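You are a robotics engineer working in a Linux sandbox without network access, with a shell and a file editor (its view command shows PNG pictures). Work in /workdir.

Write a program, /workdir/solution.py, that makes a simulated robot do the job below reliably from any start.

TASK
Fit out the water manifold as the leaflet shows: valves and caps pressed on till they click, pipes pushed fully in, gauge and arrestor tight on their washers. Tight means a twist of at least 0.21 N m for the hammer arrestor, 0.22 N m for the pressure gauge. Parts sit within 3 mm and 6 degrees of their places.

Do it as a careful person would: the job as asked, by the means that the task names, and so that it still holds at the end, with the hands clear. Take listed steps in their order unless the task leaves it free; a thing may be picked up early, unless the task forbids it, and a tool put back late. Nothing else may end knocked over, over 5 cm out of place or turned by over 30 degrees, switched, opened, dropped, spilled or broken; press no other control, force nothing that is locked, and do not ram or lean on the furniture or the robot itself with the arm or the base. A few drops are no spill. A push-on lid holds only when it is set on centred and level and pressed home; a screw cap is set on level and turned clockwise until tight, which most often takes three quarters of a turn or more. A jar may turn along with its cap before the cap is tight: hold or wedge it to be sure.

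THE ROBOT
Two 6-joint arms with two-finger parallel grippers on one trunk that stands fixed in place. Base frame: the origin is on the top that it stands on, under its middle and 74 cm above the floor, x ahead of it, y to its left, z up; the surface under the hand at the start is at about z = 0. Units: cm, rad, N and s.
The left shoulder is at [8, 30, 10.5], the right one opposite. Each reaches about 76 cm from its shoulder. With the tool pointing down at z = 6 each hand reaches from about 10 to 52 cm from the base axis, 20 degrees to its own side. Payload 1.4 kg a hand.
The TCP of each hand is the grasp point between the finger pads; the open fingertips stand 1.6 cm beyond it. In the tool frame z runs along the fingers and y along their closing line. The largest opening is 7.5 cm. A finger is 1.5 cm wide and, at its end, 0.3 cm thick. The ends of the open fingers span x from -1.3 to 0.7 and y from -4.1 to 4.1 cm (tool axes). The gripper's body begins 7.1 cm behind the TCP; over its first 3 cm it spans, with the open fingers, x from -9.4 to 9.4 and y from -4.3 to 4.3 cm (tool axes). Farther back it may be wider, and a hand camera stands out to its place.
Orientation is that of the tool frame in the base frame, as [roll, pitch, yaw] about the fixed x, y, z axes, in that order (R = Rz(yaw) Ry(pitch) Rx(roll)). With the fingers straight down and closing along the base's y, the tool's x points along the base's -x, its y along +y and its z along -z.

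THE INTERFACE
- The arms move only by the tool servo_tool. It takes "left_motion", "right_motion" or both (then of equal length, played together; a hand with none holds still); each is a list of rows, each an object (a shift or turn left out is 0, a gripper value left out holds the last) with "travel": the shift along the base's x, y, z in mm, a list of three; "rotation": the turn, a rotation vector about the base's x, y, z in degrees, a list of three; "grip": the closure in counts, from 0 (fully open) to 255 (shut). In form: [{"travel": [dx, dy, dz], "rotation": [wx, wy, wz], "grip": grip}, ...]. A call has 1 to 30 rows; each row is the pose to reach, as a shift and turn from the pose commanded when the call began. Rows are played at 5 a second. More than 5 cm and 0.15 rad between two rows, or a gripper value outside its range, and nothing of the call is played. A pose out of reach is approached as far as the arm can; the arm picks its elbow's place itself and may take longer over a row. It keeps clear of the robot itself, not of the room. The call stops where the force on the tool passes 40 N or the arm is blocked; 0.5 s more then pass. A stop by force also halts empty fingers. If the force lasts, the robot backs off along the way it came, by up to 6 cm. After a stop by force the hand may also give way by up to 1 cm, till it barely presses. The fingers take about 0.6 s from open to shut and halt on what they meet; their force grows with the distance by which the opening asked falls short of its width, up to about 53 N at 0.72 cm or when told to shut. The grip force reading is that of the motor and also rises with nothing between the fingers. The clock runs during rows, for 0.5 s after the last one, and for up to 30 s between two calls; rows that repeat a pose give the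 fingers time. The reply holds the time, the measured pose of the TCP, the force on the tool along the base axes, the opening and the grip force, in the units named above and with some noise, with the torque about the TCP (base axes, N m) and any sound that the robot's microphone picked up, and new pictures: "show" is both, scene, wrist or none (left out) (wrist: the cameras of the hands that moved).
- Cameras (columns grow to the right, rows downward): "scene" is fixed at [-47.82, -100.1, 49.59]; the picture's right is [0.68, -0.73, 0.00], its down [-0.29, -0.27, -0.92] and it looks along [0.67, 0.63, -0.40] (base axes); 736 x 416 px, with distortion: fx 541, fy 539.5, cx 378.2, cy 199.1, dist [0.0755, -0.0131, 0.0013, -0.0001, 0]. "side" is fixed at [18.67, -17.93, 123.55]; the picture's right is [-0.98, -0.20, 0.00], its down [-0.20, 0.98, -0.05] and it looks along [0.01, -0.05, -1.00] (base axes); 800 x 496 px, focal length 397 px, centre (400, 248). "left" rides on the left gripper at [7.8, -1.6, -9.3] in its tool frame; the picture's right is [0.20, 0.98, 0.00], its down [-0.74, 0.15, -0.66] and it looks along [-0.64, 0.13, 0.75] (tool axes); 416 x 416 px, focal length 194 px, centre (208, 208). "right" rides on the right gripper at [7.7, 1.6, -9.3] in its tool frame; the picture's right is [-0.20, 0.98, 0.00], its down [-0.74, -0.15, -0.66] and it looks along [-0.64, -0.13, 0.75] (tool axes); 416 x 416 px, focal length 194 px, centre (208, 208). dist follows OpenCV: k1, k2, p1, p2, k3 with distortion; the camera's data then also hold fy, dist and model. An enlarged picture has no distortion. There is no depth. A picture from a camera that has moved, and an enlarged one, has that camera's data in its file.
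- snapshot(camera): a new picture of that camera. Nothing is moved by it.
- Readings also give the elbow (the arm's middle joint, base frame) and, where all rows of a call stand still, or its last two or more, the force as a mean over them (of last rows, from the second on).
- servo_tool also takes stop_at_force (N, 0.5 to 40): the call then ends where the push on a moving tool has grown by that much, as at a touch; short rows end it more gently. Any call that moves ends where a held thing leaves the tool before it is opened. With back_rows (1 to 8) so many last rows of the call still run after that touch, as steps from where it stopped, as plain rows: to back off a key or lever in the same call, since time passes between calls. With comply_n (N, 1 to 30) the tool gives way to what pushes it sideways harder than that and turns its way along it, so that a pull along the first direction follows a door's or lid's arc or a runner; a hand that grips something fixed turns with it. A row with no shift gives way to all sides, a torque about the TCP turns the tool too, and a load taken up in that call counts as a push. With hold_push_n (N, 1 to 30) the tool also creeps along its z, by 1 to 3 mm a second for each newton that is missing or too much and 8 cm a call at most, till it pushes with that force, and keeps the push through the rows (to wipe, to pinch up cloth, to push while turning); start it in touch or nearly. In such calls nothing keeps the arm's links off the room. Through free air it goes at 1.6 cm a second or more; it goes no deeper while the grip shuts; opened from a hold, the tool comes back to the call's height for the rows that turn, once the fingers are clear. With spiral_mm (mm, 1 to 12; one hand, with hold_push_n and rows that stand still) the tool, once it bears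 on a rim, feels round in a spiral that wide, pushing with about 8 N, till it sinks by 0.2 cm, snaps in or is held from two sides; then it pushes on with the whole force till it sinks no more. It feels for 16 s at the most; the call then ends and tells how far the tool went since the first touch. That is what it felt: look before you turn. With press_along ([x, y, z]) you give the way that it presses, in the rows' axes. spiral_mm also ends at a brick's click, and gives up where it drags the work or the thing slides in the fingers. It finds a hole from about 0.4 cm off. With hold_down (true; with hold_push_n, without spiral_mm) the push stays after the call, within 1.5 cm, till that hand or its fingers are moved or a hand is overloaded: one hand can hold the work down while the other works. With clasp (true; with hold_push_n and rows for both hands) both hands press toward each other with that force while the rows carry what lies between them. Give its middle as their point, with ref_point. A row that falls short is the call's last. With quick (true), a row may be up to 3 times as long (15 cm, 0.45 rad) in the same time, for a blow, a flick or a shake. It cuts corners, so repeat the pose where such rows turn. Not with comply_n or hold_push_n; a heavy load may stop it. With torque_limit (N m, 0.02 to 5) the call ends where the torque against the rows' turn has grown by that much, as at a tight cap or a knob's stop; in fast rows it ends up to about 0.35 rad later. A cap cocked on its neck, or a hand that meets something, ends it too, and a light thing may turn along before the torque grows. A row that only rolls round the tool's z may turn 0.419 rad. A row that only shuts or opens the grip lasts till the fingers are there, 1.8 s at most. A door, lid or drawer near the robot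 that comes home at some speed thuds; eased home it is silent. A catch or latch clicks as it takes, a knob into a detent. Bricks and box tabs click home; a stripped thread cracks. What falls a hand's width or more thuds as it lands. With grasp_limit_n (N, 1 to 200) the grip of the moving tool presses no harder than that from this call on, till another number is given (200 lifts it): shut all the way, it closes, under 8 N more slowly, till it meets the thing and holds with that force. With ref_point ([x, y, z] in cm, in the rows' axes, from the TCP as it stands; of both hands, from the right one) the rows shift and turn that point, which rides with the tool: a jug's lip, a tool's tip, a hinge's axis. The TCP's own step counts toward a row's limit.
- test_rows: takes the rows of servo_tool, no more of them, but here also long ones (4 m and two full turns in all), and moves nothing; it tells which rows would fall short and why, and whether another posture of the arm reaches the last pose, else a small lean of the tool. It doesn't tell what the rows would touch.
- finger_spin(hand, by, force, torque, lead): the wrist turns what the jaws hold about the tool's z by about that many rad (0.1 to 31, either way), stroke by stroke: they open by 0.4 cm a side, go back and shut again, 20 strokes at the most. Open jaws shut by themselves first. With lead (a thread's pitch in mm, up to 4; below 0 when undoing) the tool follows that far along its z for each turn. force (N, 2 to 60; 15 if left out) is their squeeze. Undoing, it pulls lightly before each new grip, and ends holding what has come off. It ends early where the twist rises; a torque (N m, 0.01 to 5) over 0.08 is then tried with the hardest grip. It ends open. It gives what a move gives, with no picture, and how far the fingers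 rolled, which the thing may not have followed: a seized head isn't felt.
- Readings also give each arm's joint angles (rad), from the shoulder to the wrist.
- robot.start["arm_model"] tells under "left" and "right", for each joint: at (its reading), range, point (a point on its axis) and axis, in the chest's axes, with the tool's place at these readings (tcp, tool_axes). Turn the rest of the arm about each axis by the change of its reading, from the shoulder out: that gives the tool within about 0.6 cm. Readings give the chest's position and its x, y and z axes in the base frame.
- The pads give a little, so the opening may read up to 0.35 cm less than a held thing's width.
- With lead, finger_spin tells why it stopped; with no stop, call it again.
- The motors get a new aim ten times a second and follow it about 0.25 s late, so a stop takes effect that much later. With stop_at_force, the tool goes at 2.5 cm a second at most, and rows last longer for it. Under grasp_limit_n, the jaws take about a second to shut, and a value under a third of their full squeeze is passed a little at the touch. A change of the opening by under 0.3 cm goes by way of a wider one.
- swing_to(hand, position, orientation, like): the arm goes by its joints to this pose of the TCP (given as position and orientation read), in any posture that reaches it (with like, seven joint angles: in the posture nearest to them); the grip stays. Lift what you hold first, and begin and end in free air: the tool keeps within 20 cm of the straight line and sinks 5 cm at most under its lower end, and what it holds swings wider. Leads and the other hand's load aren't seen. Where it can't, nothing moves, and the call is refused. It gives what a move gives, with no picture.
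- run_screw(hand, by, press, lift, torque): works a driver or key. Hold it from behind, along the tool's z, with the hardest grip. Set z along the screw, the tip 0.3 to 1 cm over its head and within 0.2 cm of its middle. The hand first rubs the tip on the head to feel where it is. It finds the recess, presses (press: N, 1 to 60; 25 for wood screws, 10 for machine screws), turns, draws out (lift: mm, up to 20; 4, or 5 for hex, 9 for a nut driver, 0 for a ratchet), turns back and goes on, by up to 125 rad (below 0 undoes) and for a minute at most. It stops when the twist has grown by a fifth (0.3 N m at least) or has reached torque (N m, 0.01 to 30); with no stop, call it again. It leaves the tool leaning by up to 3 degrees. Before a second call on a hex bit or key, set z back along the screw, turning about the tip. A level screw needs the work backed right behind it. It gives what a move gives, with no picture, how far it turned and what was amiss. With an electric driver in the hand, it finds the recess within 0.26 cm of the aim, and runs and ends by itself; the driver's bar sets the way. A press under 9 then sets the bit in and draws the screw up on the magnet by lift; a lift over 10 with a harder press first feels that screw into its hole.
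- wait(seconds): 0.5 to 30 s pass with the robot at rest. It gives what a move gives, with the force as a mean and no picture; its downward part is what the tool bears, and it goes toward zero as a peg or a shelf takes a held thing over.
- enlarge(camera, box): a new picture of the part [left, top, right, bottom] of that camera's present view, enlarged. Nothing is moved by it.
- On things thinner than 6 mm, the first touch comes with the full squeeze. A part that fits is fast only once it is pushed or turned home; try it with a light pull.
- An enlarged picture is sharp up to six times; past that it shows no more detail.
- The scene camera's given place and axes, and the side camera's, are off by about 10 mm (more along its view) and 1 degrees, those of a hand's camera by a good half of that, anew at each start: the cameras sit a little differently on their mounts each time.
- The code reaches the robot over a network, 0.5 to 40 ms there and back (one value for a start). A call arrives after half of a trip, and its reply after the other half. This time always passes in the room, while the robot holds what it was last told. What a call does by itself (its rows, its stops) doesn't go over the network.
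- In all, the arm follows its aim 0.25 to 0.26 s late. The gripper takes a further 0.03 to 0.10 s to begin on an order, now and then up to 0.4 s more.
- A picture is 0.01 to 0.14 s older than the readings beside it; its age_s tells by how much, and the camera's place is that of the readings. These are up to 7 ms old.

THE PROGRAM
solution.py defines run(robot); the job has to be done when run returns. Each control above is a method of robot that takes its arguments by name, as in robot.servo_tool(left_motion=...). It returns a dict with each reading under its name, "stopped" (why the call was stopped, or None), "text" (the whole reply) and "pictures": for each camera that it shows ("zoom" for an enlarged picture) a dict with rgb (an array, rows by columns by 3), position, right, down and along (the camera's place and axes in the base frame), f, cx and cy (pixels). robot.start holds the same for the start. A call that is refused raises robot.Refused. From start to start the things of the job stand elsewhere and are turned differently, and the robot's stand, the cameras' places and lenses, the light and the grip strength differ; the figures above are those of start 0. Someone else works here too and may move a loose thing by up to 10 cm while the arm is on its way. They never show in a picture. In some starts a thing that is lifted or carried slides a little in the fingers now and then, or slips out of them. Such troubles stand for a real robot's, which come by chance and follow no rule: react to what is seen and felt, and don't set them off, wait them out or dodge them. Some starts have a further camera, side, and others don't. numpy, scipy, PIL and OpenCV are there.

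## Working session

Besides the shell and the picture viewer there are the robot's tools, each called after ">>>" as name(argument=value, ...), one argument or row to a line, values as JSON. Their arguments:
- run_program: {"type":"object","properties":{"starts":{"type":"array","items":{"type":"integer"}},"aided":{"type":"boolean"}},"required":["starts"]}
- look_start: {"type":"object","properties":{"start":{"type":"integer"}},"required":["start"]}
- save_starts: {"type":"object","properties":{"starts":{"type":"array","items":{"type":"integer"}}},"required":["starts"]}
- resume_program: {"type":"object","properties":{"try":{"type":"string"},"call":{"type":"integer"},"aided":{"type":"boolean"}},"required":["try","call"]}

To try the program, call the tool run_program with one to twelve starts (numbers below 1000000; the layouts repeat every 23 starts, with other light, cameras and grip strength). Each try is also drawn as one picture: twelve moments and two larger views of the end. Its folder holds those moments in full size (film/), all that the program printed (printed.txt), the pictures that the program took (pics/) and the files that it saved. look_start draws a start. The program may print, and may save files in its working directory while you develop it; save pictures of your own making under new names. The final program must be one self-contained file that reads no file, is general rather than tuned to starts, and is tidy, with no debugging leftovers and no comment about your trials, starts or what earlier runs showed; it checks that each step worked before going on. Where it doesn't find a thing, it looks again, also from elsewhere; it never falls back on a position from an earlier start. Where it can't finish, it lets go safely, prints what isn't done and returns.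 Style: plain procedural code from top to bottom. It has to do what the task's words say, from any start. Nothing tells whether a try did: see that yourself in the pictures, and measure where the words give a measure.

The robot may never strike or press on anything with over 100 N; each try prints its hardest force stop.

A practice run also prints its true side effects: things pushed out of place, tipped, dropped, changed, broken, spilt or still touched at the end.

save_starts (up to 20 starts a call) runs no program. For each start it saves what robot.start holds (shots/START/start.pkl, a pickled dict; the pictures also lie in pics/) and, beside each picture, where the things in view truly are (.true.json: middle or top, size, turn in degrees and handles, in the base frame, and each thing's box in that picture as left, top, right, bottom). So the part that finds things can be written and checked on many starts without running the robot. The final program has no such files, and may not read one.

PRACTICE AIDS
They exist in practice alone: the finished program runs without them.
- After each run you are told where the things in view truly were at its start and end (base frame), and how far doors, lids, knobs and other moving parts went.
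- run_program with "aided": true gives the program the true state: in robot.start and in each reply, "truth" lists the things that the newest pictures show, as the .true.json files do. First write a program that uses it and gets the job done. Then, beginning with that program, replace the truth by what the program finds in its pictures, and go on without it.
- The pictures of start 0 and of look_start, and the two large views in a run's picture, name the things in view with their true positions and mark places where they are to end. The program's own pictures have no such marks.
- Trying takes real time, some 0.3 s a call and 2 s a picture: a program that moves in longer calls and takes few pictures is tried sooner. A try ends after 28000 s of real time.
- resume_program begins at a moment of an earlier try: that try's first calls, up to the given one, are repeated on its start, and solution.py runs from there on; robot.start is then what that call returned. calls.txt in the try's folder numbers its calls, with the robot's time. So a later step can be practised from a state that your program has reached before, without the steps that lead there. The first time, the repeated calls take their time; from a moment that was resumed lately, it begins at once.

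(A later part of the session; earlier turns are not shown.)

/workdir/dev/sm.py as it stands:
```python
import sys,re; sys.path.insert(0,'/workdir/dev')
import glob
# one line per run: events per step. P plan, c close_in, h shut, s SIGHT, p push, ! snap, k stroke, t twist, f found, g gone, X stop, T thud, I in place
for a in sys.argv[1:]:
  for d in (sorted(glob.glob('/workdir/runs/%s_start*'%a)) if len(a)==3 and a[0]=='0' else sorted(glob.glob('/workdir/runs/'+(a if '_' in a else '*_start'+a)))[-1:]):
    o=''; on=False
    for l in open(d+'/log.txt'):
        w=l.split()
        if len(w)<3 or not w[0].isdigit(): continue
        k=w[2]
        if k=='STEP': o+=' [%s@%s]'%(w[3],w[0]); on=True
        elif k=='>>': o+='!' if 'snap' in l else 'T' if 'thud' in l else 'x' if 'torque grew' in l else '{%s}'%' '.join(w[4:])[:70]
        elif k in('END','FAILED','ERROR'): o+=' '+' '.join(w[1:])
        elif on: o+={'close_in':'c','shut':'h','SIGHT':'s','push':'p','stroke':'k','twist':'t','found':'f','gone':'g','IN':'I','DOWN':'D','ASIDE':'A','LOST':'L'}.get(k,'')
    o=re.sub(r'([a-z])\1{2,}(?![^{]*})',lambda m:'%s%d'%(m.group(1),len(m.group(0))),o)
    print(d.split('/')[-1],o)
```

>>> run_program(
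  starts=[23,24,25,26,28,29,31,32,33,12,13,14],
)

```text
start 23: the program ran to its end; ended at 1052 s after 821 calls; force stops 0; side effects: none; picture: runs/019_start23/film.png
truly, at the start (base frame, cm): red tee handle middle [29.2, 21.0, 0.9], turned -97.0 degrees; red pipe middle [19.7, 12.0, 0.8], turned -87.0 degrees; red tee handle middle [28.5, 11.2, 0.9], turned -37.0 degrees; red pipe middle [8.3, -10.9, 0.8], turned -60.0 degrees; blue tee handle middle [41.9, -16.8, 0.9], turned -123.0 degrees; blue pipe middle [19.5, 4.5, 1.8], turned -90.0 degrees; blue tee handle middle [41.4, -30.0, 0.9], turned -10.0 degrees; blue pipe middle [19.1, -7.0, 0.8], turned -87.0 degrees; fiber washer middle [16.0, -68.4, 1.8], turned -90.0 degrees; fiber washer middle [16.0, -74.6, 1.8], turned -90.0 degrees; stop valve middle [35.2, -43.5, 3.4], turned -163.0 degrees; stop valve middle [-4.3, -66.5, 3.4], turned 164.0 degrees; stop valve middle [38.5, -51.7, 3.4], turned 56.0 degrees; stop valve middle [15.2, -83.2, 3.4], turned -80.0 degrees; blanking cap middle [27.7, -62.8, 1.4], turned -153.0 degrees; blanking cap middle [23.7, -68.7, 1.4], turned -177.0 degrees
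truly, at the end (base frame, cm): red tee handle middle [29.2, 21.0, 0.9], turned -97.0 degrees; red pipe middle [19.7, 12.0, 0.8], turned -87.0 degrees; red tee handle middle [28.5, 11.2, 0.9], turned -37.0 degrees; red pipe middle [19.1, -20.3, 9.0], turned -90.0 degrees; blue tee handle middle [41.9, -16.8, 0.9], turned -123.0 degrees; blue pipe middle [19.5, 4.5, 1.8], turned -90.0 degrees; blue tee handle middle [41.4, -30.0, 0.9], turned -10.0 degrees; blue pipe middle [19.1, -7.0, 0.8], turned -87.0 degrees; fiber washer middle [25.0, -13.5, 5.6], turned 44.0 degrees; fiber washer middle [25.0, -56.6, 5.6], turned -180.0 degrees; stop valve middle [23.8, -20.3, 8.8], turned -90.0 degrees; stop valve middle [23.8, -31.1, 8.8], turned -90.0 degrees; stop valve middle [23.8, -38.9, 8.8], turned -90.0 degrees; stop valve middle [23.8, -44.3, 8.8], turned -90.0 degrees; blanking cap middle [25.0, -49.7, 6.8], turned -33.0 degrees; blanking cap middle [25.0, -25.7, 6.8], turned 166.0 degrees
Not done: the red pipe at +3.9 cm along the manifold.
Not done: the blue pipe at -3.9 cm along the manifold.
Not done: the blue pipe at -9.3 cm along the manifold.
Not done: the red handle at +14.7 cm along the manifold.
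Not done: the red handle at +3.9 cm along the manifold.
Not done: the blue handle at -3.9 cm along the manifold.
Not done: the blue handle at -9.3 cm along the manifold.

start 24: the program ran to its end; ended at 1244 s after 902 calls; force stops 0; side effects: none; picture: runs/019_start24/film.png
truly, at the start (base frame, cm): red tee handle middle [24.1, 20.0, 0.9], turned 167.0 degrees; red pipe middle [11.0, 3.4, 0.8], turned -111.0 degrees; red tee handle middle [39.1, -32.1, 0.9], turned -13.0 degrees; red pipe middle [13.5, -4.6, 0.8], turned -62.0 degrees; blue tee handle middle [40.1, 4.6, 0.9], turned -109.0 degrees; blue pipe middle [37.5, 13.9, 0.8], turned -126.0 degrees; blue tee handle middle [48.5, -4.6, 0.9], turned -71.0 degrees; blue pipe middle [18.4, -10.8, 0.8], turned -88.0 degrees; fiber washer middle [21.0, -63.4, 1.8], turned -90.0 degrees; fiber washer middle [20.9, -69.6, 1.8], turned -93.0 degrees; stop valve middle [29.8, -69.0, 3.4], turned 52.0 degrees; stop valve middle [43.2, -74.7, 3.4], turned 124.0 degrees; stop valve middle [21.7, -39.2, 3.4], turned 119.0 degrees; stop valve middle [44.0, -42.8, 3.4], turned -152.0 degrees; blanking cap middle [45.2, -54.7, 1.4], turned 15.0 degrees; blanking cap middle [39.8, -20.7, 1.4], turned 153.0 degrees
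truly, at the end (base frame, cm): red tee handle middle [30.0, -26.1, 11.9], turned 90.0 degrees; red pipe middle [24.1, -26.1, 9.0], turned -91.0 degrees; red tee handle middle [30.0, -15.3, 11.9], turned -91.0 degrees; red pipe middle [24.0, -15.3, 9.0], turned -91.0 degrees; blue tee handle middle [30.0, -33.9, 11.9], turned 90.0 degrees; blue pipe middle [24.1, -39.3, 9.0], turned 90.0 degrees; blue tee handle middle [30.0, -39.3, 11.9], turned -90.0 degrees; blue pipe middle [23.7, -33.9, 9.0], turned 90.0 degrees; fiber washer middle [30.0, -51.5, 5.6], turned -46.0 degrees; stop valve middle [28.8, -33.9, 8.8], turned -90.0 degrees; stop valve middle [28.8, -39.3, 8.8], turned -90.0 degrees; stop valve middle [28.8, -26.1, 8.8], turned -90.0 degrees; stop valve middle [28.8, -15.3, 8.8], turned -90.0 degrees; blanking cap middle [30.0, -44.7, 6.8], turned 165.0 degrees; blanking cap middle [30.0, -20.7, 6.8], turned 168.0 degrees; hammer arrestor middle [30.0, -8.5, 10.3], turned -76.0 degrees

start 25: the program ran to its end; ended at 1288 s after 919 calls; force stops 0; side effects: none; picture: runs/019_start25/film.png
truly, at the start (base frame, cm): red tee handle middle [36.5, -3.6, 0.9], turned -74.0 degrees; red pipe middle [35.6, 7.2, 0.8], turned -68.0 degrees; red tee handle middle [47.8, -3.7, 0.9], turned -123.0 degrees; red pipe middle [24.5, 5.5, 1.8], turned -90.0 degrees; blue tee handle middle [28.4, 21.7, 0.9], turned -54.0 degrees; blue pipe middle [23.8, 11.5, 1.8], turned -90.0 degrees; blue tee handle middle [34.3, 17.6, 0.9], turned 125.0 degrees; blue pipe middle [13.3, -1.4, 0.8], turned -85.0 degrees; fiber washer middle [21.0, -63.4, 1.8], turned -90.0 degrees; fiber washer middle [21.0, -69.6, 1.8], turned -90.0 degrees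; stop valve middle [36.9, -38.0, 3.4], turned 170.0 degrees; stop valve middle [9.4, -62.6, 3.4], turned -133.0 degrees; stop valve middle [23.6, -42.9, 3.4], turned 103.0 degrees; stop valve middle [37.9, -54.0, 3.4], turned -174.0 degrees; blanking cap middle [14.7, -42.2, 1.4], turned 120.0 degrees; blanking cap middle [17.4, -51.7, 1.4], turned -101.0 degrees
truly, at the end (base frame, cm): red tee handle middle [30.0, -26.1, 11.9], turned -90.0 degrees; red pipe middle [24.1, -26.1, 9.0], turned -167.0 degrees; red tee handle middle [30.0, -15.3, 11.9], turned -90.0 degrees; red pipe middle [24.0, -15.3, 9.0], turned -90.0 degrees; blue tee handle middle [30.0, -39.3, 11.9], turned 90.0 degrees; blue pipe middle [24.1, -33.9, 9.0], turned -91.0 degrees; blue tee handle middle [30.0, -33.9, 11.9], turned -90.0 degrees; blue pipe middle [24.1, -39.2, 9.0], turned 90.0 degrees; fiber washer middle [30.0, -51.5, 5.6], turned -150.0 degrees; stop valve middle [28.8, -15.3, 8.8], turned -90.0 degrees; stop valve middle [28.8, -33.9, 8.8], turned -90.0 degrees; stop valve middle [28.8, -39.3, 8.8], turned -91.0 degrees; stop valve middle [28.8, -26.1, 8.8], turned -90.0 degrees; blanking cap middle [30.0, -44.7, 6.8], turned -119.0 degrees; blanking cap middle [30.0, -20.7, 6.8], turned -10.0 degrees; hammer arrestor middle [30.0, -8.5, 10.3], turned 129.0 degrees

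start 26: the program ran to its end; ended at 474 s after 366 calls; force stops 0; side effects: none; picture: runs/019_start26/film.png
truly, at the start (base frame, cm): red tee handle middle [37.7, -14.8, 0.9], turned 174.0 degrees; red pipe middle [32.5, 18.3, 0.8], turned -92.0 degrees; red tee handle middle [50.1, -30.1, 0.9], turned 39.0 degrees; red pipe middle [24.5, 5.5, 1.8], turned -90.0 degrees; blue tee handle middle [16.2, -20.1, 0.9], turned -95.0 degrees; blue pipe middle [35.1, 4.1, 0.8], turned -91.0 degrees; blue tee handle middle [22.9, -23.3, 0.9], turned -157.0 degrees; blue pipe middle [25.7, -3.0, 0.8], turned 102.0 degrees; fiber washer middle [21.0, -63.6, 1.8], turned -93.0 degrees; fiber washer middle [20.7, -69.5, 1.8], turned -93.0 degrees; stop valve middle [31.5, -60.8, 3.4], turned 168.0 degrees; stop valve middle [22.0, -46.2, 3.4], turned 122.0 degrees; stop valve middle [14.8, -64.4, 3.4], turned 30.0 degrees; stop valve middle [37.9, -71.5, 3.4], turned -138.0 degrees; blanking cap middle [37.4, -36.1, 1.4], turned -149.0 degrees; blanking cap middle [49.6, -59.6, 1.4], turned -123.0 degrees
truly, at the end (base frame, cm): red tee handle middle [37.7, -14.8, 0.9], turned 174.0 degrees; red pipe middle [32.5, 18.3, 0.8], turned -92.0 degrees; red tee handle middle [50.1, -30.1, 0.9], turned 39.0 degrees; red pipe middle [24.5, 5.5, 1.8], turned -90.0 degrees; blue tee handle middle [16.2, -20.1, 0.9], turned -95.0 degrees; blue pipe middle [35.1, 4.1, 0.8], turned -91.0 degrees; blue tee handle middle [22.9, -23.3, 0.9], turned -157.0 degrees; blue pipe middle [25.7, -3.0, 0.8], turned 102.0 degrees; fiber washer middle [30.0, -51.5, 5.7], turned -93.0 degrees; fiber washer middle [30.1, -8.5, 5.6], turned 41.0 degrees; stop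 valve middle [31.5, -60.8, 3.4], turned 168.0 degrees; stop valve middle [22.0, -46.2, 3.4], turned 122.0 degrees; stop valve middle [14.8, -64.4, 3.4], turned 30.0 degrees; stop valve middle [37.9, -71.5, 3.4], turned -138.0 degrees; blanking cap middle [37.4, -36.1, 1.4], turned -149.0 degrees; blanking cap middle [49.6, -59.6, 1.4], turned -123.0 degrees
Not done: the gauge at -21.5 cm along the manifold.
Not done: the cap at +9.3 cm along the manifold.
Not done: the cap at -14.7 cm along the manifold.
Not done: the valve at +14.7 cm along the manifold.
Not done: the valve at +3.9 cm along the manifold.
Not done: the valve at -3.9 cm along the manifold.
Not done: the valve at -9.3 cm along the manifold.
Not done: the red pipe at +14.7 cm along the manifold.
Not done: the red pipe at +3.9 cm along the manifold.
Not done: the blue pipe at -3.9 cm along the manifold.
Not done: the blue pipe at -9.3 cm along the manifold.
Not done: the red handle at +14.7 cm along the manifold.
Not done: the red handle at +3.9 cm along the manifold.
Not done: the blue handle at -3.9 cm along the manifold.
Not done: the blue handle at -9.3 cm along the manifold.

start 28: the program ran to its end; ended at 635 s after 434 calls; force stops 0; side effects: none; picture: runs/019_start28/film.png
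truly, at the start (base frame, cm): red tee handle middle [40.4, -16.7, 0.9], turned -77.0 degrees; red pipe middle [30.5, 12.9, 0.8], turned -66.0 degrees; red tee handle middle [17.6, -12.5, 0.9], turned 78.0 degrees; red pipe middle [9.0, -9.7, 0.8], turned -87.0 degrees; blue tee handle middle [16.2, 19.1, 0.9], turned -32.0 degrees; blue pipe middle [9.1, 6.9, 0.8], turned -81.0 degrees; blue tee handle middle [40.5, 9.2, 0.9], turned 116.0 degrees; blue pipe middle [19.5, -3.5, 1.8], turned -90.0 degrees; fiber washer middle [16.0, -68.4, 1.8], turned -90.0 degrees; fiber washer middle [16.0, -74.6, 1.8], turned -90.0 degrees; stop valve middle [50.7, -69.0, 3.4], turned 45.0 degrees; stop valve middle [24.7, -74.2, 3.4], turned -104.0 degrees; stop valve middle [13.5, -56.4, 3.4], turned -56.0 degrees; stop valve middle [44.8, -55.9, 3.4], turned 87.0 degrees; blanking cap middle [18.0, -35.4, 1.4], turned -54.0 degrees; blanking cap middle [33.6, -27.6, 1.4], turned 0.0 degrees
truly, at the end (base frame, cm): red tee handle middle [40.4, -16.7, 0.9], turned -77.0 degrees; red pipe middle [30.5, 12.9, 0.8], turned -66.0 degrees; red tee handle middle [17.6, -12.5, 0.9], turned 78.0 degrees; red pipe middle [9.0, -9.7, 0.8], turned -87.0 degrees; blue tee handle middle [16.2, 19.1, 0.9], turned -32.0 degrees; blue pipe middle [9.1, 6.9, 0.8], turned -81.0 degrees; blue tee handle middle [40.5, 9.2, 0.9], turned 116.0 degrees; blue pipe middle [19.5, -3.5, 1.8], turned -90.0 degrees; fiber washer middle [25.0, -13.5, 5.6], turned 44.0 degrees; fiber washer middle [25.0, -56.5, 5.6], turned 30.0 degrees; stop valve middle [50.7, -69.0, 3.4], turned 45.0 degrees; stop valve middle [24.7, -74.2, 3.4], turned -104.0 degrees; stop valve middle [13.5, -56.4, 3.4], turned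 -56.0 degrees; stop valve middle [44.8, -55.9, 3.4], turned 87.0 degrees; blanking cap middle [18.0, -35.4, 1.4], turned -54.0 degrees; blanking cap middle [25.0, -25.7, 6.8], turned 15.0 degrees
Not done: the cap at -14.7 cm along the manifold.
Not done: the valve at +14.7 cm along the manifold.
Not done: the valve at +3.9 cm along the manifold.
Not done: the valve at -3.9 cm along the manifold.
Not done: the valve at -9.3 cm along the manifold.
Not done: the red pipe at +14.7 cm along the manifold.
Not done: the red pipe at +3.9 cm along the manifold.
Not done: the blue pipe at -3.9 cm along the manifold.
Not done: the blue pipe at -9.3 cm along the manifold.
Not done: the red handle at +14.7 cm along the manifold.
Not done: the red handle at +3.9 cm along the manifold.
Not done: the blue handle at -3.9 cm along the manifold.
Not done: the blue handle at -9.3 cm along the manifold.

start 29: the program ran to its end; ended at 1170 s after 840 calls; force stops 0; side effects: none; picture: runs/019_start29/film.png
truly, at the start (base frame, cm): red tee handle middle [8.9, 13.3, 0.9], turned 171.0 degrees; red pipe middle [19.5, 8.5, 1.8], turned -90.0 degrees; red tee handle middle [32.7, 5.7, 0.9], turned -85.0 degrees; red pipe middle [19.5, 0.5, 1.8], turned -90.0 degrees; blue tee handle middle [29.0, -2.3, 0.9], turned 22.0 degrees; blue pipe middle [19.5, 4.5, 1.8], turned -90.0 degrees; blue tee handle middle [25.8, 16.3, 0.9], turned -70.0 degrees; blue pipe middle [19.8, -7.7, 0.8], turned 87.0 degrees; fiber washer middle [16.0, -68.4, 1.8], turned -90.0 degrees; fiber washer middle [16.0, -74.6, 1.8], turned -90.0 degrees; stop valve middle [42.1, -79.3, 3.4], turned 156.0 degrees; stop valve middle [42.3, -45.1, 3.4], turned -12.0 degrees; stop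 valve middle [41.7, -68.0, 3.4], turned 180.0 degrees; stop valve middle [22.3, -88.7, 3.4], turned -176.0 degrees; blanking cap middle [10.8, -61.6, 1.4], turned 51.0 degrees; blanking cap middle [33.3, -33.1, 1.4], turned -160.0 degrees
truly, at the end (base frame, cm): red tee handle middle [8.9, 13.3, 0.9], turned 171.0 degrees; red pipe middle [19.5, 8.5, 1.8], turned -90.0 degrees; red tee handle middle [32.7, 5.7, 0.9], turned -85.0 degrees; red pipe middle [19.1, -20.3, 9.0], turned -91.0 degrees; blue tee handle middle [29.0, -2.3, 0.9], turned 22.0 degrees; blue pipe middle [19.5, 4.5, 1.8], turned -90.0 degrees; blue tee handle middle [25.8, 16.3, 0.9], turned -70.0 degrees; blue pipe middle [19.8, -7.7, 0.8], turned 87.0 degrees; fiber washer middle [25.1, -13.5, 5.6], turned 45.0 degrees; fiber washer middle [25.0, -56.5, 5.6], turned 15.0 degrees; stop valve middle [23.8, -44.3, 8.8], turned -90.0 degrees; stop valve middle [23.8, -20.3, 8.8], turned -90.0 degrees; stop valve middle [23.8, -31.1, 8.8], turned -90.0 degrees; stop valve middle [23.8, -38.9, 8.8], turned -90.0 degrees; blanking cap middle [25.0, -49.7, 6.8], turned 171.0 degrees; blanking cap middle [25.0, -25.7, 6.8], turned -115.0 degrees
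Not done: the red pipe at +3.9 cm along the manifold.
Not done: the blue pipe at -3.9 cm along the manifold.
Not done: the blue pipe at -9.3 cm along the manifold.
Not done: the red handle at +14.7 cm along the manifold.
Not done: the red handle at +3.9 cm along the manifold.
Not done: the blue handle at -3.9 cm along the manifold.
Not done: the blue handle at -9.3 cm along the manifold.

start 31: the program ran to its end; ended at 2230 s after 1708 calls; force stops 0; side effects: none; picture: runs/019_start31/film.png
truly, at the start (base frame, cm): red tee handle middle [42.7, 16.8, 0.9], turned 129.0 degrees; red pipe middle [12.1, 3.0, 0.8], turned -125.0 degrees; red tee handle middle [32.3, -0.2, 0.9], turned -101.0 degrees; red pipe middle [16.7, -6.3, 0.8], turned -67.0 degrees; blue tee handle middle [46.4, -20.2, 0.9], turned 54.0 degrees; blue pipe middle [23.8, 5.5, 1.8], turned -88.0 degrees; blue tee handle middle [25.3, 27.5, 0.9], turned 156.0 degrees; blue pipe middle [24.5, 1.5, 1.8], turned -90.0 degrees; fiber washer middle [21.0, -63.4, 1.8], turned -90.0 degrees; fiber washer middle [21.0, -69.6, 1.8], turned -90.0 degrees; stop valve middle [30.6, -57.2, 3.4], turned -103.0 degrees; stop valve middle [30.4, -75.3, 3.4], turned 79.0 degrees; stop valve middle [39.7, -52.7, 3.4], turned 61.0 degrees; stop valve middle [2.6, -59.7, 3.4], turned 102.0 degrees; blanking cap middle [22.4, -56.7, 1.4], turned -166.0 degrees; blanking cap middle [36.5, -36.4, 1.4], turned 158.0 degrees
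truly, at the end (base frame, cm): red tee handle middle [30.0, -15.3, 11.9], turned 87.0 degrees; red pipe middle [24.1, -26.1, 9.0], turned 90.0 degrees; red tee handle middle [29.8, 5.8, 0.8], turned -115.0 degrees; red pipe middle [24.1, -15.3, 9.0], turned -90.0 degrees; blue tee handle middle [46.4, -20.2, 0.9], turned 54.0 degrees; blue pipe middle [24.1, -39.3, 9.0], turned -91.0 degrees; blue tee handle middle [25.3, 27.5, 0.9], turned 156.0 degrees; blue pipe middle [24.0, -33.9, 9.0], turned -90.0 degrees; fiber washer middle [30.0, -8.5, 5.6], turned 45.0 degrees; fiber washer middle [30.0, -51.5, 5.6], turned -15.0 degrees; stop valve middle [28.8, -26.1, 8.8], turned -90.0 degrees; stop valve middle [28.8, -39.3, 8.8], turned -90.0 degrees; stop valve middle [28.8, -33.9, 8.8], turned -90.0 degrees; stop valve middle [28.8, -15.3, 8.8], turned -90.0 degrees; blanking cap middle [30.0, -44.7, 6.8], turned 29.0 degrees; blanking cap middle [30.0, -20.7, 6.8], turned -172.0 degrees
Not done: the red handle at +14.7 cm along the manifold.
Not done: the red handle at +3.9 cm along the manifold.
Not done: the blue handle at -3.9 cm along the manifold.
Not done: the blue handle at -9.3 cm along the manifold.

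start 32: the program ran to its end; ended at 563 s after 638 calls; force stops 0; side effects: none; picture: runs/019_start32/film.png
truly, at the start (base frame, cm): red tee handle middle [26.5, 3.6, 0.9], turned 159.0 degrees; red pipe middle [19.5, 9.4, 0.8], turned -30.0 degrees; red tee handle middle [26.6, 14.9, 0.9], turned 60.0 degrees; red pipe middle [13.4, 0.0, 1.8], turned -45.0 degrees; blue tee handle middle [39.5, -8.4, 0.9], turned -154.0 degrees; blue pipe middle [10.6, 2.8, 1.8], turned -45.0 degrees; blue tee handle middle [30.1, 19.5, 0.9], turned -68.0 degrees; blue pipe middle [8.2, -12.8, 0.8], turned -27.0 degrees; fiber washer middle [59.7, -51.2, 1.8], turned -45.0 degrees; fiber washer middle [64.4, -55.9, 1.7], turned -45.0 degrees; stop valve middle [43.7, -36.4, 3.4], turned -175.0 degrees; stop valve middle [56.9, -45.8, 3.4], turned 150.0 degrees; stop valve middle [46.2, -11.5, 3.4], turned 59.0 degrees; stop valve middle [57.4, -20.4, 3.4], turned -157.0 degrees; blanking cap middle [42.2, -48.5, 1.4], turned -87.0 degrees; blanking cap middle [64.9, -47.4, 1.4], turned -40.0 degrees
truly, at the end (base frame, cm): red tee handle middle [26.5, 3.6, 0.9], turned 159.0 degrees; red pipe middle [19.5, 9.4, 0.8], turned -30.0 degrees; red tee handle middle [26.6, 14.9, 0.9], turned 60.0 degrees; red pipe middle [13.4, 0.0, 1.8], turned -45.0 degrees; blue tee handle middle [39.5, -8.4, 0.9], turned -154.0 degrees; blue pipe middle [10.6, 2.8, 1.8], turned -45.0 degrees; blue tee handle middle [30.1, 19.5, 0.9], turned -68.0 degrees; blue pipe middle [8.2, -12.8, 0.8], turned -27.0 degrees; fiber washer middle [27.2, -6.1, 5.7], turned 29.0 degrees; fiber washer middle [64.4, -55.9, 1.7], turned -45.0 degrees; stop valve middle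 [43.7, -36.4, 3.4], turned -175.0 degrees; stop valve middle [56.9, -45.9, 3.4], turned 147.0 degrees; stop valve middle [46.2, -11.5, 3.4], turned 59.0 degrees; stop valve middle [57.4, -20.4, 3.4], turned -157.0 degrees; blanking cap middle [42.2, -48.5, 1.4], turned -87.0 degrees; blanking cap middle [64.9, -47.4, 1.4], turned -40.0 degrees
Not done: the washer at -21.5 cm along the manifold.
Not done: the arrestor at +21.5 cm along the manifold.
Not done: the gauge at -21.5 cm along the manifold.
Not done: the cap at +9.3 cm along the manifold.
Not done: the cap at -14.7 cm along the manifold.
Not done: the valve at +14.7 cm along the manifold.
Not done: the valve at +3.9 cm along the manifold.
Not done: the valve at -3.9 cm along the manifold.
Not done: the valve at -9.3 cm along the manifold.
Not done: the red pipe at +14.7 cm along the manifold.
Not done: the red pipe at +3.9 cm along the manifold.
Not done: the blue pipe at -3.9 cm along the manifold.
Not done: the blue pipe at -9.3 cm along the manifold.
Not done: the red handle at +14.7 cm along the manifold.
Not done: the red handle at +3.9 cm along the manifold.
Not done: the blue handle at -3.9 cm along the manifold.
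Not done: the blue handle at -9.3 cm along the manifold.

start 33: the program ran to its end; ended at 1283 s after 898 calls; force stops 0; side effects: none; picture: runs/019_start33/film.png
truly, at the start (base frame, cm): red tee handle middle [46.7, -33.8, 0.9], turned -133.0 degrees; red pipe middle [13.9, 10.4, 0.8], turned -82.0 degrees; red tee handle middle [40.3, 23.3, 0.9], turned 29.0 degrees; red pipe middle [24.5, 5.5, 1.8], turned -90.0 degrees; blue tee handle middle [17.6, -6.6, 0.9], turned 58.0 degrees; blue pipe middle [24.5, 9.5, 1.8], turned -90.0 degrees; blue tee handle middle [39.0, -6.3, 0.9], turned 41.0 degrees; blue pipe middle [35.6, 0.4, 0.8], turned -81.0 degrees; fiber washer middle [21.0, -63.4, 1.8], turned -90.0 degrees; fiber washer middle [21.0, -69.6, 1.8], turned -90.0 degrees; stop valve middle [39.0, -74.3, 3.4], turned -99.0 degrees; stop valve middle [13.2, -71.0, 3.4], turned -22.0 degrees; stop valve middle [47.0, -49.7, 3.4], turned 172.0 degrees; stop valve middle [21.6, -50.8, 3.4], turned 133.0 degrees; blanking cap middle [38.3, -49.3, 1.4], turned -30.0 degrees; blanking cap middle [28.2, -59.2, 1.4], turned -36.0 degrees
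truly, at the end (base frame, cm): red tee handle middle [30.0, -15.3, 11.9], turned -90.0 degrees; red pipe middle [24.1, -26.1, 9.0], turned -91.0 degrees; red tee handle middle [30.0, -26.1, 11.9], turned -90.0 degrees; red pipe middle [24.1, -15.3, 9.0], turned -91.0 degrees; blue tee handle middle [30.0, -33.9, 11.9], turned -90.0 degrees; blue pipe middle [24.0, -39.3, 9.0], turned 90.0 degrees; blue tee handle middle [30.0, -39.3, 11.9], turned -90.0 degrees; blue pipe middle [24.0, -33.9, 9.0], turned -91.0 degrees; fiber washer middle [30.0, -8.5, 5.6], turned 30.0 degrees; fiber washer middle [30.0, -51.5, 5.6], turned -90.0 degrees; stop valve middle [28.8, -33.9, 8.8], turned -90.0 degrees; stop valve middle [28.8, -39.3, 8.8], turned -90.0 degrees; stop valve middle [28.8, -26.1, 8.8], turned -90.0 degrees; stop valve middle [28.8, -15.3, 8.8], turned -90.0 degrees; blanking cap middle [30.0, -44.7, 6.8], turned -51.0 degrees; blanking cap middle [30.0, -20.7, 6.8], turned 38.0 degrees

start 12: the program ran to its end; ended at 441 s after 577 calls; force stops 0; side effects: none; picture: runs/019_start12/film.png
truly, at the start (base frame, cm): red tee handle middle [35.0, -3.2, 0.9], turned 122.0 degrees; red pipe middle [37.8, 3.1, 0.8], turned -70.0 degrees; red tee handle middle [41.2, -11.5, 0.9], turned -34.0 degrees; red pipe middle [10.5, -6.2, 0.8], turned -90.0 degrees; blue tee handle middle [16.3, 12.0, 0.9], turned 143.0 degrees; blue pipe middle [24.5, 9.5, 1.8], turned -90.0 degrees; blue tee handle middle [47.3, 9.9, 0.9], turned 161.0 degrees; blue pipe middle [24.0, -3.7, 0.8], turned 93.0 degrees; fiber washer middle [20.9, -63.4, 1.8], turned -94.0 degrees; fiber washer middle [21.0, -69.6, 1.8], turned -90.0 degrees; stop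 valve middle [37.4, -51.8, 3.4], turned 78.0 degrees; stop valve middle [18.0, -57.1, 3.4], turned -43.0 degrees; stop valve middle [49.9, -69.2, 3.4], turned 45.0 degrees; stop valve middle [28.9, -61.6, 3.4], turned -120.0 degrees; blanking cap middle [21.3, -33.0, 1.4], turned -62.0 degrees; blanking cap middle [19.1, -46.4, 1.4], turned 100.0 degrees
truly, at the end (base frame, cm): red tee handle middle [35.0, -3.2, 0.9], turned 122.0 degrees; red pipe middle [37.8, 3.1, 0.8], turned -70.0 degrees; red tee handle middle [41.2, -11.5, 0.9], turned -34.0 degrees; red pipe middle [10.5, -6.2, 0.8], turned -90.0 degrees; blue tee handle middle [16.3, 12.0, 0.9], turned 143.0 degrees; blue pipe middle [24.5, 9.5, 1.8], turned -90.0 degrees; blue tee handle middle [47.3, 9.9, 0.9], turned 161.0 degrees; blue pipe middle [24.0, -3.7, 0.8], turned 93.0 degrees; fiber washer middle [39.6, -39.1, 0.3], turned -25.0 degrees; fiber washer middle [29.9, -8.5, 5.7], turned 150.0 degrees; stop valve middle [37.4, -51.8, 3.4], turned 78.0 degrees; stop valve middle [18.0, -57.1, 3.4], turned -43.0 degrees; stop valve middle [49.9, -69.2, 3.4], turned 45.0 degrees; stop valve middle [28.9, -61.6, 3.4], turned -120.0 degrees; blanking cap middle [21.3, -33.0, 1.4], turned -62.0 degrees; blanking cap middle [19.1, -46.4, 1.4], turned 100.0 degrees
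Not done: the washer at -21.5 cm along the manifold.
Not done: the arrestor at +21.5 cm along the manifold.
Not done: the gauge at -21.5 cm along the manifold.
Not done: the cap at +9.3 cm along the manifold.
Not done: the cap at -14.7 cm along the manifold.
Not done: the valve at +14.7 cm along the manifold.
Not done: the valve at +3.9 cm along the manifold.
Not done: the valve at -3.9 cm along the manifold.
Not done: the valve at -9.3 cm along the manifold.
Not done: the red pipe at +14.7 cm along the manifold.
Not done: the red pipe at +3.9 cm along the manifold.
Not done: the blue pipe at -3.9 cm along the manifold.
Not done: the blue pipe at -9.3 cm along the manifold.
Not done: the red handle at +14.7 cm along the manifold.
Not done: the red handle at +3.9 cm along the manifold.
Not done: the blue handle at -3.9 cm along the manifold.
Not done: the blue handle at -9.3 cm along the manifold.

start 13: the program ran to its end; ended at 1461 s after 1004 calls; force stops 0; side effects: none; picture: runs/019_start13/film.png
truly, at the start (base frame, cm): red tee handle middle [37.5, -16.0, 0.9], turned 114.0 degrees; red pipe middle [13.1, 2.5, 0.8], turned -123.0 degrees; red tee handle middle [45.4, 0.7, 0.9], turned -44.0 degrees; red pipe middle [24.5, 5.5, 1.8], turned -90.0 degrees; blue tee handle middle [43.4, -7.7, 0.9], turned -146.0 degrees; blue pipe middle [24.5, 9.5, 1.8], turned -90.0 degrees; blue tee handle middle [13.6, -10.1, 0.9], turned 147.0 degrees; blue pipe middle [27.9, -2.5, 0.8], turned 112.0 degrees; fiber washer middle [21.0, -63.4, 1.8], turned -90.0 degrees; fiber washer middle [20.9, -70.0, 1.7], turned -89.0 degrees; stop valve middle [49.8, -72.1, 3.4], turned -33.0 degrees; stop valve middle [5.3, -52.7, 3.4], turned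 -43.0 degrees; stop valve middle [13.6, -71.7, 3.4], turned -92.0 degrees; stop valve middle [45.9, -57.5, 3.4], turned -83.0 degrees; blanking cap middle [37.7, -6.3, 1.4], turned 4.0 degrees; hammer arrestor middle [39.0, -0.9, 4.4], turned -87.0 degrees
truly, at the end (base frame, cm): red tee handle middle [30.0, -26.1, 11.9], turned 90.0 degrees; red pipe middle [24.1, -26.1, 9.0], turned 90.0 degrees; red tee handle middle [30.0, -15.3, 11.9], turned 90.0 degrees; red pipe middle [24.0, -15.3, 9.0], turned -91.0 degrees; blue tee handle middle [30.0, -33.9, 11.9], turned 90.0 degrees; blue pipe middle [24.1, -33.9, 9.0], turned -90.0 degrees; blue tee handle middle [30.0, -39.3, 11.9], turned 90.0 degrees; blue pipe middle [24.1, -39.3, 9.0], turned -86.0 degrees; fiber washer middle [30.0, -8.5, 5.6], turned 45.0 degrees; fiber washer middle [30.0, -51.5, 5.6], turned -134.0 degrees; stop valve middle [28.8, -39.3, 8.8], turned -90.0 degrees; stop valve middle [28.8, -33.9, 8.8], turned -90.0 degrees; stop valve middle [28.8, -15.3, 8.8], turned -90.0 degrees; stop valve middle [28.8, -26.1, 8.8], turned -90.0 degrees; blanking cap middle [30.0, -20.7, 6.8], turned 49.0 degrees; blanking cap middle [30.0, -44.7, 6.8], turned -58.0 degrees

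start 14: the program ran to its end; ended at 1272 s after 948 calls; force stops 0; side effects: none; picture: runs/019_start14/film.png
truly, at the start (base frame, cm): red tee handle middle [36.6, 2.9, 0.9], turned -167.0 degrees; red pipe middle [33.5, 16.7, 0.8], turned -117.0 degrees; red tee handle middle [10.9, 20.0, 0.9], turned 93.0 degrees; red pipe middle [20.6, -2.6, 0.8], turned -100.0 degrees; blue tee handle middle [11.1, 12.3, 0.9], turned 126.0 degrees; blue pipe middle [24.5, 9.5, 1.8], turned -90.0 degrees; blue tee handle middle [41.8, -14.2, 0.9], turned 179.0 degrees; blue pipe middle [15.9, -7.8, 0.8], turned -77.0 degrees; fiber washer middle [21.0, -63.4, 1.8], turned -90.0 degrees; fiber washer middle [21.0, -69.6, 1.8], turned -90.0 degrees; stop valve middle [18.1, -36.0, 3.4], turned -91.0 degrees; stop valve middle [11.6, -50.5, 3.4], turned -82.0 degrees; stop valve middle [33.2, -77.8, 3.4], turned 95.0 degrees; stop valve middle [39.5, -62.8, 3.4], turned -138.0 degrees; blanking cap middle [14.5, -44.3, 1.4], turned -66.0 degrees; blanking cap middle [38.9, -56.2, 1.4], turned -30.0 degrees
truly, at the end (base frame, cm): red tee handle middle [30.0, -15.3, 11.9], turned -90.0 degrees; red pipe middle [24.0, -26.1, 9.0], turned 90.0 degrees; red tee handle middle [10.9, 20.0, 0.9], turned 93.0 degrees; red pipe middle [24.0, -15.3, 9.0], turned -90.0 degrees; blue tee handle middle [11.1, 12.3, 0.9], turned 126.0 degrees; blue pipe middle [24.1, -39.3, 9.0], turned -91.0 degrees; blue tee handle middle [41.8, -14.2, 0.9], turned 179.0 degrees; blue pipe middle [24.1, -34.0, 9.0], turned -90.0 degrees; fiber washer middle [30.0, -8.5, 5.6], turned 29.0 degrees; fiber washer middle [30.0, -51.5, 5.6], turned -30.0 degrees; stop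 valve middle [28.8, -33.9, 8.8], turned -90.0 degrees; stop valve middle [28.8, -15.3, 8.8], turned -90.0 degrees; stop valve middle [28.8, -39.3, 8.8], turned -90.0 degrees; stop valve middle [28.8, -26.1, 8.8], turned -90.0 degrees; blanking cap middle [30.0, -20.7, 6.8], turned -21.0 degrees; blanking cap middle [30.0, -44.7, 6.8], turned -13.0 degrees
Not done: the red handle at +3.9 cm along the manifold.
Not done: the blue handle at -3.9 cm along the manifold.
Not done: the blue handle at -9.3 cm along the manifold.
```

```bash
cd /workdir; python dev/sm.py 019 | cut -c1-900
```

```text
019_start12  [0@136]chT 170.6 ERROR travelAf [0@156]c3hssp5sI [1@195]f [1@199]fgf{left hand out of reach, approached as far as the arm can: row 27 (row } 295.6 ERROR travelf5{left hand out of reach, approached as far as the arm can: row 2 (row 2} 411.1 ERROR travelf [1@569] 441.0 END 88.184
019_start13  [0@134]cchs3ppsp4sI [1@175]cchssp3sppsppsI [2@216]chs3k6xkttI [3@281]cchssk8xkt4I [4@345]chs3p!psI [5@376]{right hand out of reach, approached as far as the arm can: row 26 (row} 631.3 ERROR travel [5@379]{right hand out of reach, approached as far as the arm can: row 28 (row} 640.8 ERROR travel [5@382]{right hand out of reach, approached as far as the arm can: row 30 (row} 651.0 ERROR travel [5@385]{right hand out of reach, approached as far as the arm can: row 29 (row} 661.0 ERROR travel [5@388]{right hand out of reach, approached as far as the arm can: row 10 (row} 667.0 ERROR travelf [5@398]cchD [5@420]chssp!psI [6@448]chssp!psI [7@477]chssp!psI [8@504]chD [8@523]chssp!psI [9@550]cchD [9@573]chssp!psI [10@602]cchspsp6sI [11@638]chspspspspspspspspspspspspsAD [11@724]chspsp7sI [12@761]chspspsp6sI [13@799]cchD [13@825]chspspspspsp6sI [14@875]cchssp5sI [15@909]chssp5sI [16@9
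019_start14  [0@153]cchssppsp4sI [1@193]chs4p5sI [2@231]chs3k9xkt5I [3@306]cchssk6xkttI [4@371]chssp!psI [5@400]f [5@416]cchssp!psI [6@445]chss!psI [7@473]cchssp!psI [8@502]chss!psI [9@531]chD [9@551]cchssp!psI [10@581]chspspsp6sI [11@620]chD [11@644]chspsp6sI [12@678]chspsp6sI [13@712]cchspsp6sI [14@749]cchs3p5sI [15@786]{left hand out of reach, approached as far as the arm can: row 25 (row } 1133.8 ERROR travel [15@790]f [15@796]{left hand out of reach, approached as far as the arm can: row 25 (row } 1159.5 ERROR travel [15@800]f [15@940] 1271.9 END 117.585
019_start23  [0@146]c4hssp6sI [1@187]cchssp5sI [2@219]chssk6xkttI [3@279]chssk6xkttI [4@339]f [4@355]f [4@367]c4hssp!psI [5@402]chssp!psI [6@430]chss!psI [7@455]chssp!psI [8@485]chD [8@503]chs3p!psI [9@535]chD [9@558]chssp!psI [10@588]cchspspsp7sI [11@630]{left hand out of reach, approached as far as the arm can: row 28 (row } 911.0 ERROR travelf [11@667]f{left hand out of reach, approached as far as the arm can: row 26 (row }{left hand out of reach, approached as far as the arm can: row 1 (row 1} 1009.4 ERROR travel{left hand out of reach, approached as far as the arm can: row 1 (row 1} [11@813] 1051.5 END 108.368
019_start24  [0@159]chssp5sI [1@190]cchssp4sI [2@221]chssk6xkt3I [3@281]chssk6xkt3I [4@341]chssp!psI [5@367]chssp!psI [6@394]cchss!psI [7@422]chssp!psI [8@450]chD [8@472]chssp!psI [9@502]cchD [9@525]chssp!psI [10@557]chspspsp5sp6sI [11@605]chspspsp6sI [12@643]chspsp7sp6sp5sI [13@697]chD [13@718]chspspspspsp6sI [14@768]cchssp5sI [15@800]chssp5sI [16@831]cchssp5sI [17@865]chssp5sI 1243.8 END 97.521
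019_start25  [0@149]c4 [0@168]c4 [0@189]c3hs3p3sp3sI [1@232]cchs3p3sI [2@266]cchssk6xkt6I [3@335]chssk6xkt3xkttI [4@399]chssp!psI [5@425]chssp!psI [6@452]ch{right hand out of reach, approached as far as the arm can: row 18 (row} 703.5 ERROR travelAD [6@474]chssp!psI [7@501]cchssp!psI [8@531]chssp!psI [9@560]chssp!psI [10@588] [10@596]cchspsp7sI [11@633]cchspspsp8sI [12@677]chspsp6sI [13@711]chspsp5sp5sp7sI [14@764]chssp5sI [15@794]cchD [15@817]chssp5sI [16@847]chs3p5sI [17@882]chssp5sI 1287.7 END 103.237
019_start26  [0@144]chssp4sI [1@172]c4hssp6sI [2@214]cchssk6xkt4I [3@282]{right hand out of reach, approached as far as the arm can: row 3 (row }{right hand out of reach, approached as far as the arm can: row 2 (row } 409.5 ERROR travel{right hand out of reach, approached as far as the arm can: row 1 (row }f [3@294]f [3@309]f [3@313]f{right hand out of reach, approached as far as the arm can: row 25 (row} 454.9 ERROR travelf [3@359] 473.6 END 55.355
019_start28  [0@153]cchssp3sI [1@186]chssp4sI [2@218]chssk6xkt3I [3@281]chssk6xktxkt3I [4@343]cchssp!psI [5@372]f [5@378]ff [5@427] 634.5 END 66.313
019_start29  [0@139]chssp4sI [1@169]cchs3p4sI [2@208]cchssk6xkttI [3@270]f [3@277]chssk6xkt3I [4@337]chssp!psI [5@363]f [5@367]chssp!psI [6@394]chssp!psI [7@420]chD [7@439]chssp!psI [8@465]cch{right hand out of reach, approached as far as the arm can: row 1 (row } 772.9 ERROR travelAD [8@492]chD [8@511]f [8@524]{right hand out of reach, approached as far as the arm can: row 1 (row } [8@534]chssp!psI [9@562]chD [9@584]cchs3p!psI [10@617]cchspspsp6sI [11@658]f [11@691]f{left hand out of reach, approached as far as the arm can: row 27 (row } 1113.3 ERROR travel [11@833] 1169.4 END 136.248
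019_start31  [0@147]cchssppsp4sI [1@184]cchssp5sI [2@217]chssk7xkt4I [3@284]chssk7ttI [4@345]c3hssp!psI [5@377]chs3p!psI [6@409]chssp!psI [7@437]chssp!psI [8@463]cchD [8@484]chss!psI [9@511]chD [9@530]chss!psI [10@557]chspspsp6sI [11@595]chspspspspsp6sI [12@646]cchspsp6sI [13@683]cchspspsp6sI [14@724]chssp5sI [14@760] [14@769]cchs13ADf [14@856]chs12AD [14@924]chs11AD [14@989]chs11AD [14@1053]chs11AD [14@1117]cchs13AD [14@1192]{the left forearm leant on something, up to 13 N | stopped in row 19 (l} 1618.6 ERROR travel [14@1196]cchs11AD [14@1266]chs13ADf [14@1350]chs12ADf [14@1428]chs13A [14@1498]cchs11AD [14@1564]chs10AD [14@1624]chs11ADf 2229.9 END 164.04
019_start32  179.3 ERROR travel [0@205]ff [0@226]{right hand out of reach, approached as far as the arm can: row 20 (row} 226.5 ERROR travel [0@229]gc4 [0@253]gg{right hand out of reach, approached as far as the arm can: row 18 (row} 260.7 ERROR travelf3 [0@284]ggf3 [0@314]c4f [0@338]{right hand out of reach, approached as far as the arm can: row 15 (row} 317.9 ERROR travel [0@341]ggff [0@378]f3 [0@386]f [0@409]gc4 [0@428]c3hssp5sI [1@464]f [1@470]fgf{left hand out of reach, approached as far as the arm can: row 28 (row } 485.9 ERROR travel 532.2 ERROR travel 532.2 ERROR travel 532.2 ERROR travel 532.2 ERROR travel 532.2 ERROR travel 532.2 ERROR travel 532.2 ERROR travel 532.2 ERROR travel 532.2 ERROR travel 532.2 ERROR travel 532.2 ERROR travel 532.2 ERROR travel 532.2 ERROR travel 532.2 ERROR travel 532.2 ERROR travel 532.2 ERROR travel 532.2 ERROR travel 532.2 ERROR travel 532.2 ERROR
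019_start33  [0@127]cchssp5sI [1@161]chssp4sI [2@189]cchssk6xkt4I [3@253]chssk6xkttI [4@313]chssp!psI [5@340]f [5@350]cchssp!psI [6@380]chssp!psI [7@407]chssp!psI [8@434]c [8@447]chssp!psI [9@474]chD [9@492]cchssp!psI [10@522]chspspsp7sI [11@562]cchspspsp7sI [12@607]cchspsp6sI [13@644]cch [13@663]c3hspsp7sI [14@711]cchs4p5sI [15@752]chD [15@773]cchssp5sI [16@807]chssp5sI [17@837]cchD [17@860]chssp5sI 1283.1 END 98.564
```

```bash
cd /workdir && for s in 12 13 14 23 25 26 29 32; do grep -B1 -h "out of reach" runs/019_start$s/log.txt | grep -v "^--" | sed -E 's/ +/ /g; s/out of reach, approached as far as the arm can//' | head -4 | cut -c1-250 | sed "s/^/$s /"; done
```

```text
12  272 287.6 travel left [-1.75 0.05 1.26 1.48 0. 0. ] [ 0. 21.14 2.5 ]
12  273 293.8 >> servo_tool left hand : row 27 (row 27: the arm would meet the robot's body; short by 1.3 cm and 0.035 rad)
12  511 405.9 travel left [ 0.84 1.16 0.59 0.48 -0.54 -1.99] [1.31 6.88 2.19]
12  512 409.2 >> servo_tool left hand : row 2 (row 2: joint 6 at its end (1 is at the shoulder); short by 1.2 cm and 0.017 rad)
13  376 622.0 travel right [-0.66 0.04 2.27 1.34 0.22 -0.39] [ 0.65 9.44 11.15]
13  377 629.6 >> servo_tool right hand : row 26 (row 26: the arm would meet the robot's body; short by 0.5 cm and 0.035 rad)
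13  379 631.3 travel right [-1.39 -0.31 2.36 1.25 -0.05 0.4 ] [11.09 12.02 2.22]
13  380 639.1 >> servo_tool right hand : row 28 (row 28: the arm would meet the robot's body; short by 0.7 cm and 0.017 rad)
14  787 1126.0 travel left [-0.51 -0.19 2.42 1.24 0.22 -0.52] [ 0. 10.89 9.84]
14  788 1132.0 >> servo_tool left hand : row 25 (row 25: the arm would meet the robot's body; short by 0.7 cm and 0.035 rad)
14  797 1151.7 travel left [-0.53 -0.19 2.41 1.24 0.22 -0.53] [ 0. 10.82 9.82]
14  798 1157.7 >> servo_tool left hand : row 25 (row 25: the arm would meet the robot's body; short by 0.6 cm and 0.035 rad)
23  631 902.7 travel left [-1.47 0.27 1.95 0.1 -0.21 -1.89] [ 0. 11.07 7.87]
23  632 909.3 >> servo_tool left hand : row 28 (row 28: the arm would meet the robot's body; short by 0.3 cm and 0.0 rad)
23  746 1002.6 travel left [-1.75 0.05 1.26 1.48 0. 0. ] [ 0. 21.09 2.43]
23  747 1008.7 >> servo_tool left hand : row 26 (row 26: the arm would meet the robot's body; short by 1.3 cm and 0.052 rad)
25  463 697.0 travel right [ 0.43 0.29 1.46 1.52 -0.08 0.47] [ 2.16 11.26 0.87]
25  464 701.6 >> servo_tool right hand : row 18 (row 18: joint 4 at its end (1 is at the shoulder); short by 2.2 cm and 0.035 rad)
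26  282 406.6 travel right [-0.75 0.85 0.8 1.42 0.01 1.1 ] [ 0.72 16.41 1.34]
26  283 408.5 >> servo_tool right hand : row 3 (row 3: joint 4 at its end (1 is at the shoulder); short by 1.0 cm and 0.052 rad)
26  284 409.5 >> servo_tool right hand : row 2 (row 2: joint 4 at its end (1 is at the shoulder); short by 1.5 cm and 0.035 rad)
26  285 409.5 check_place gauge 136 0.0 0.0 [ 0. -0. 0. 0. 0. 0.] [ 12.94 -27.52 0. ]
29  481 762.8 travel right [-0.1 0.29 1.76 1.18 -0.7 -1.71] [ 2.16 22.09 2.17]
29  483 771.0 >> servo_tool right hand : row 1 (row 1: joint 4 at its end (1 is at the shoulder); short by 0.8 cm and 0.035 rad)
29  530 838.3 check_place valve 229 0.535 0.552 [ 0. -0.01 -0.12 0.09 -0.13 -0.04] [14.13 32.87 -0.04]
29  532 841.1 >> servo_tool right hand : row 1 (row 1: joint 4 at its end (1 is at the shoulder); short by 0.7 cm and 0.0 rad)
32  226 217.8 travel right [-0.53 1.07 0.65 0.98 -0.75 -0.83] [ 0.66 21.83 3.16]
32  227 224.6 >> servo_tool right hand : row 20 (row 20: the arm can't take that pose from this posture; short by 0.5 cm and 0.07 rad)
32  275 251.5 travel right [-0.71 0.9 0.83 1.33 -0.51 1.92] [ 1.26 15.68 2.12]
32  276 259.0 >> servo_tool right hand : row 18 (row 18: joint 4 at its end (1 is at the shoulder); short by 1.0 cm and 0.122 rad)
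```

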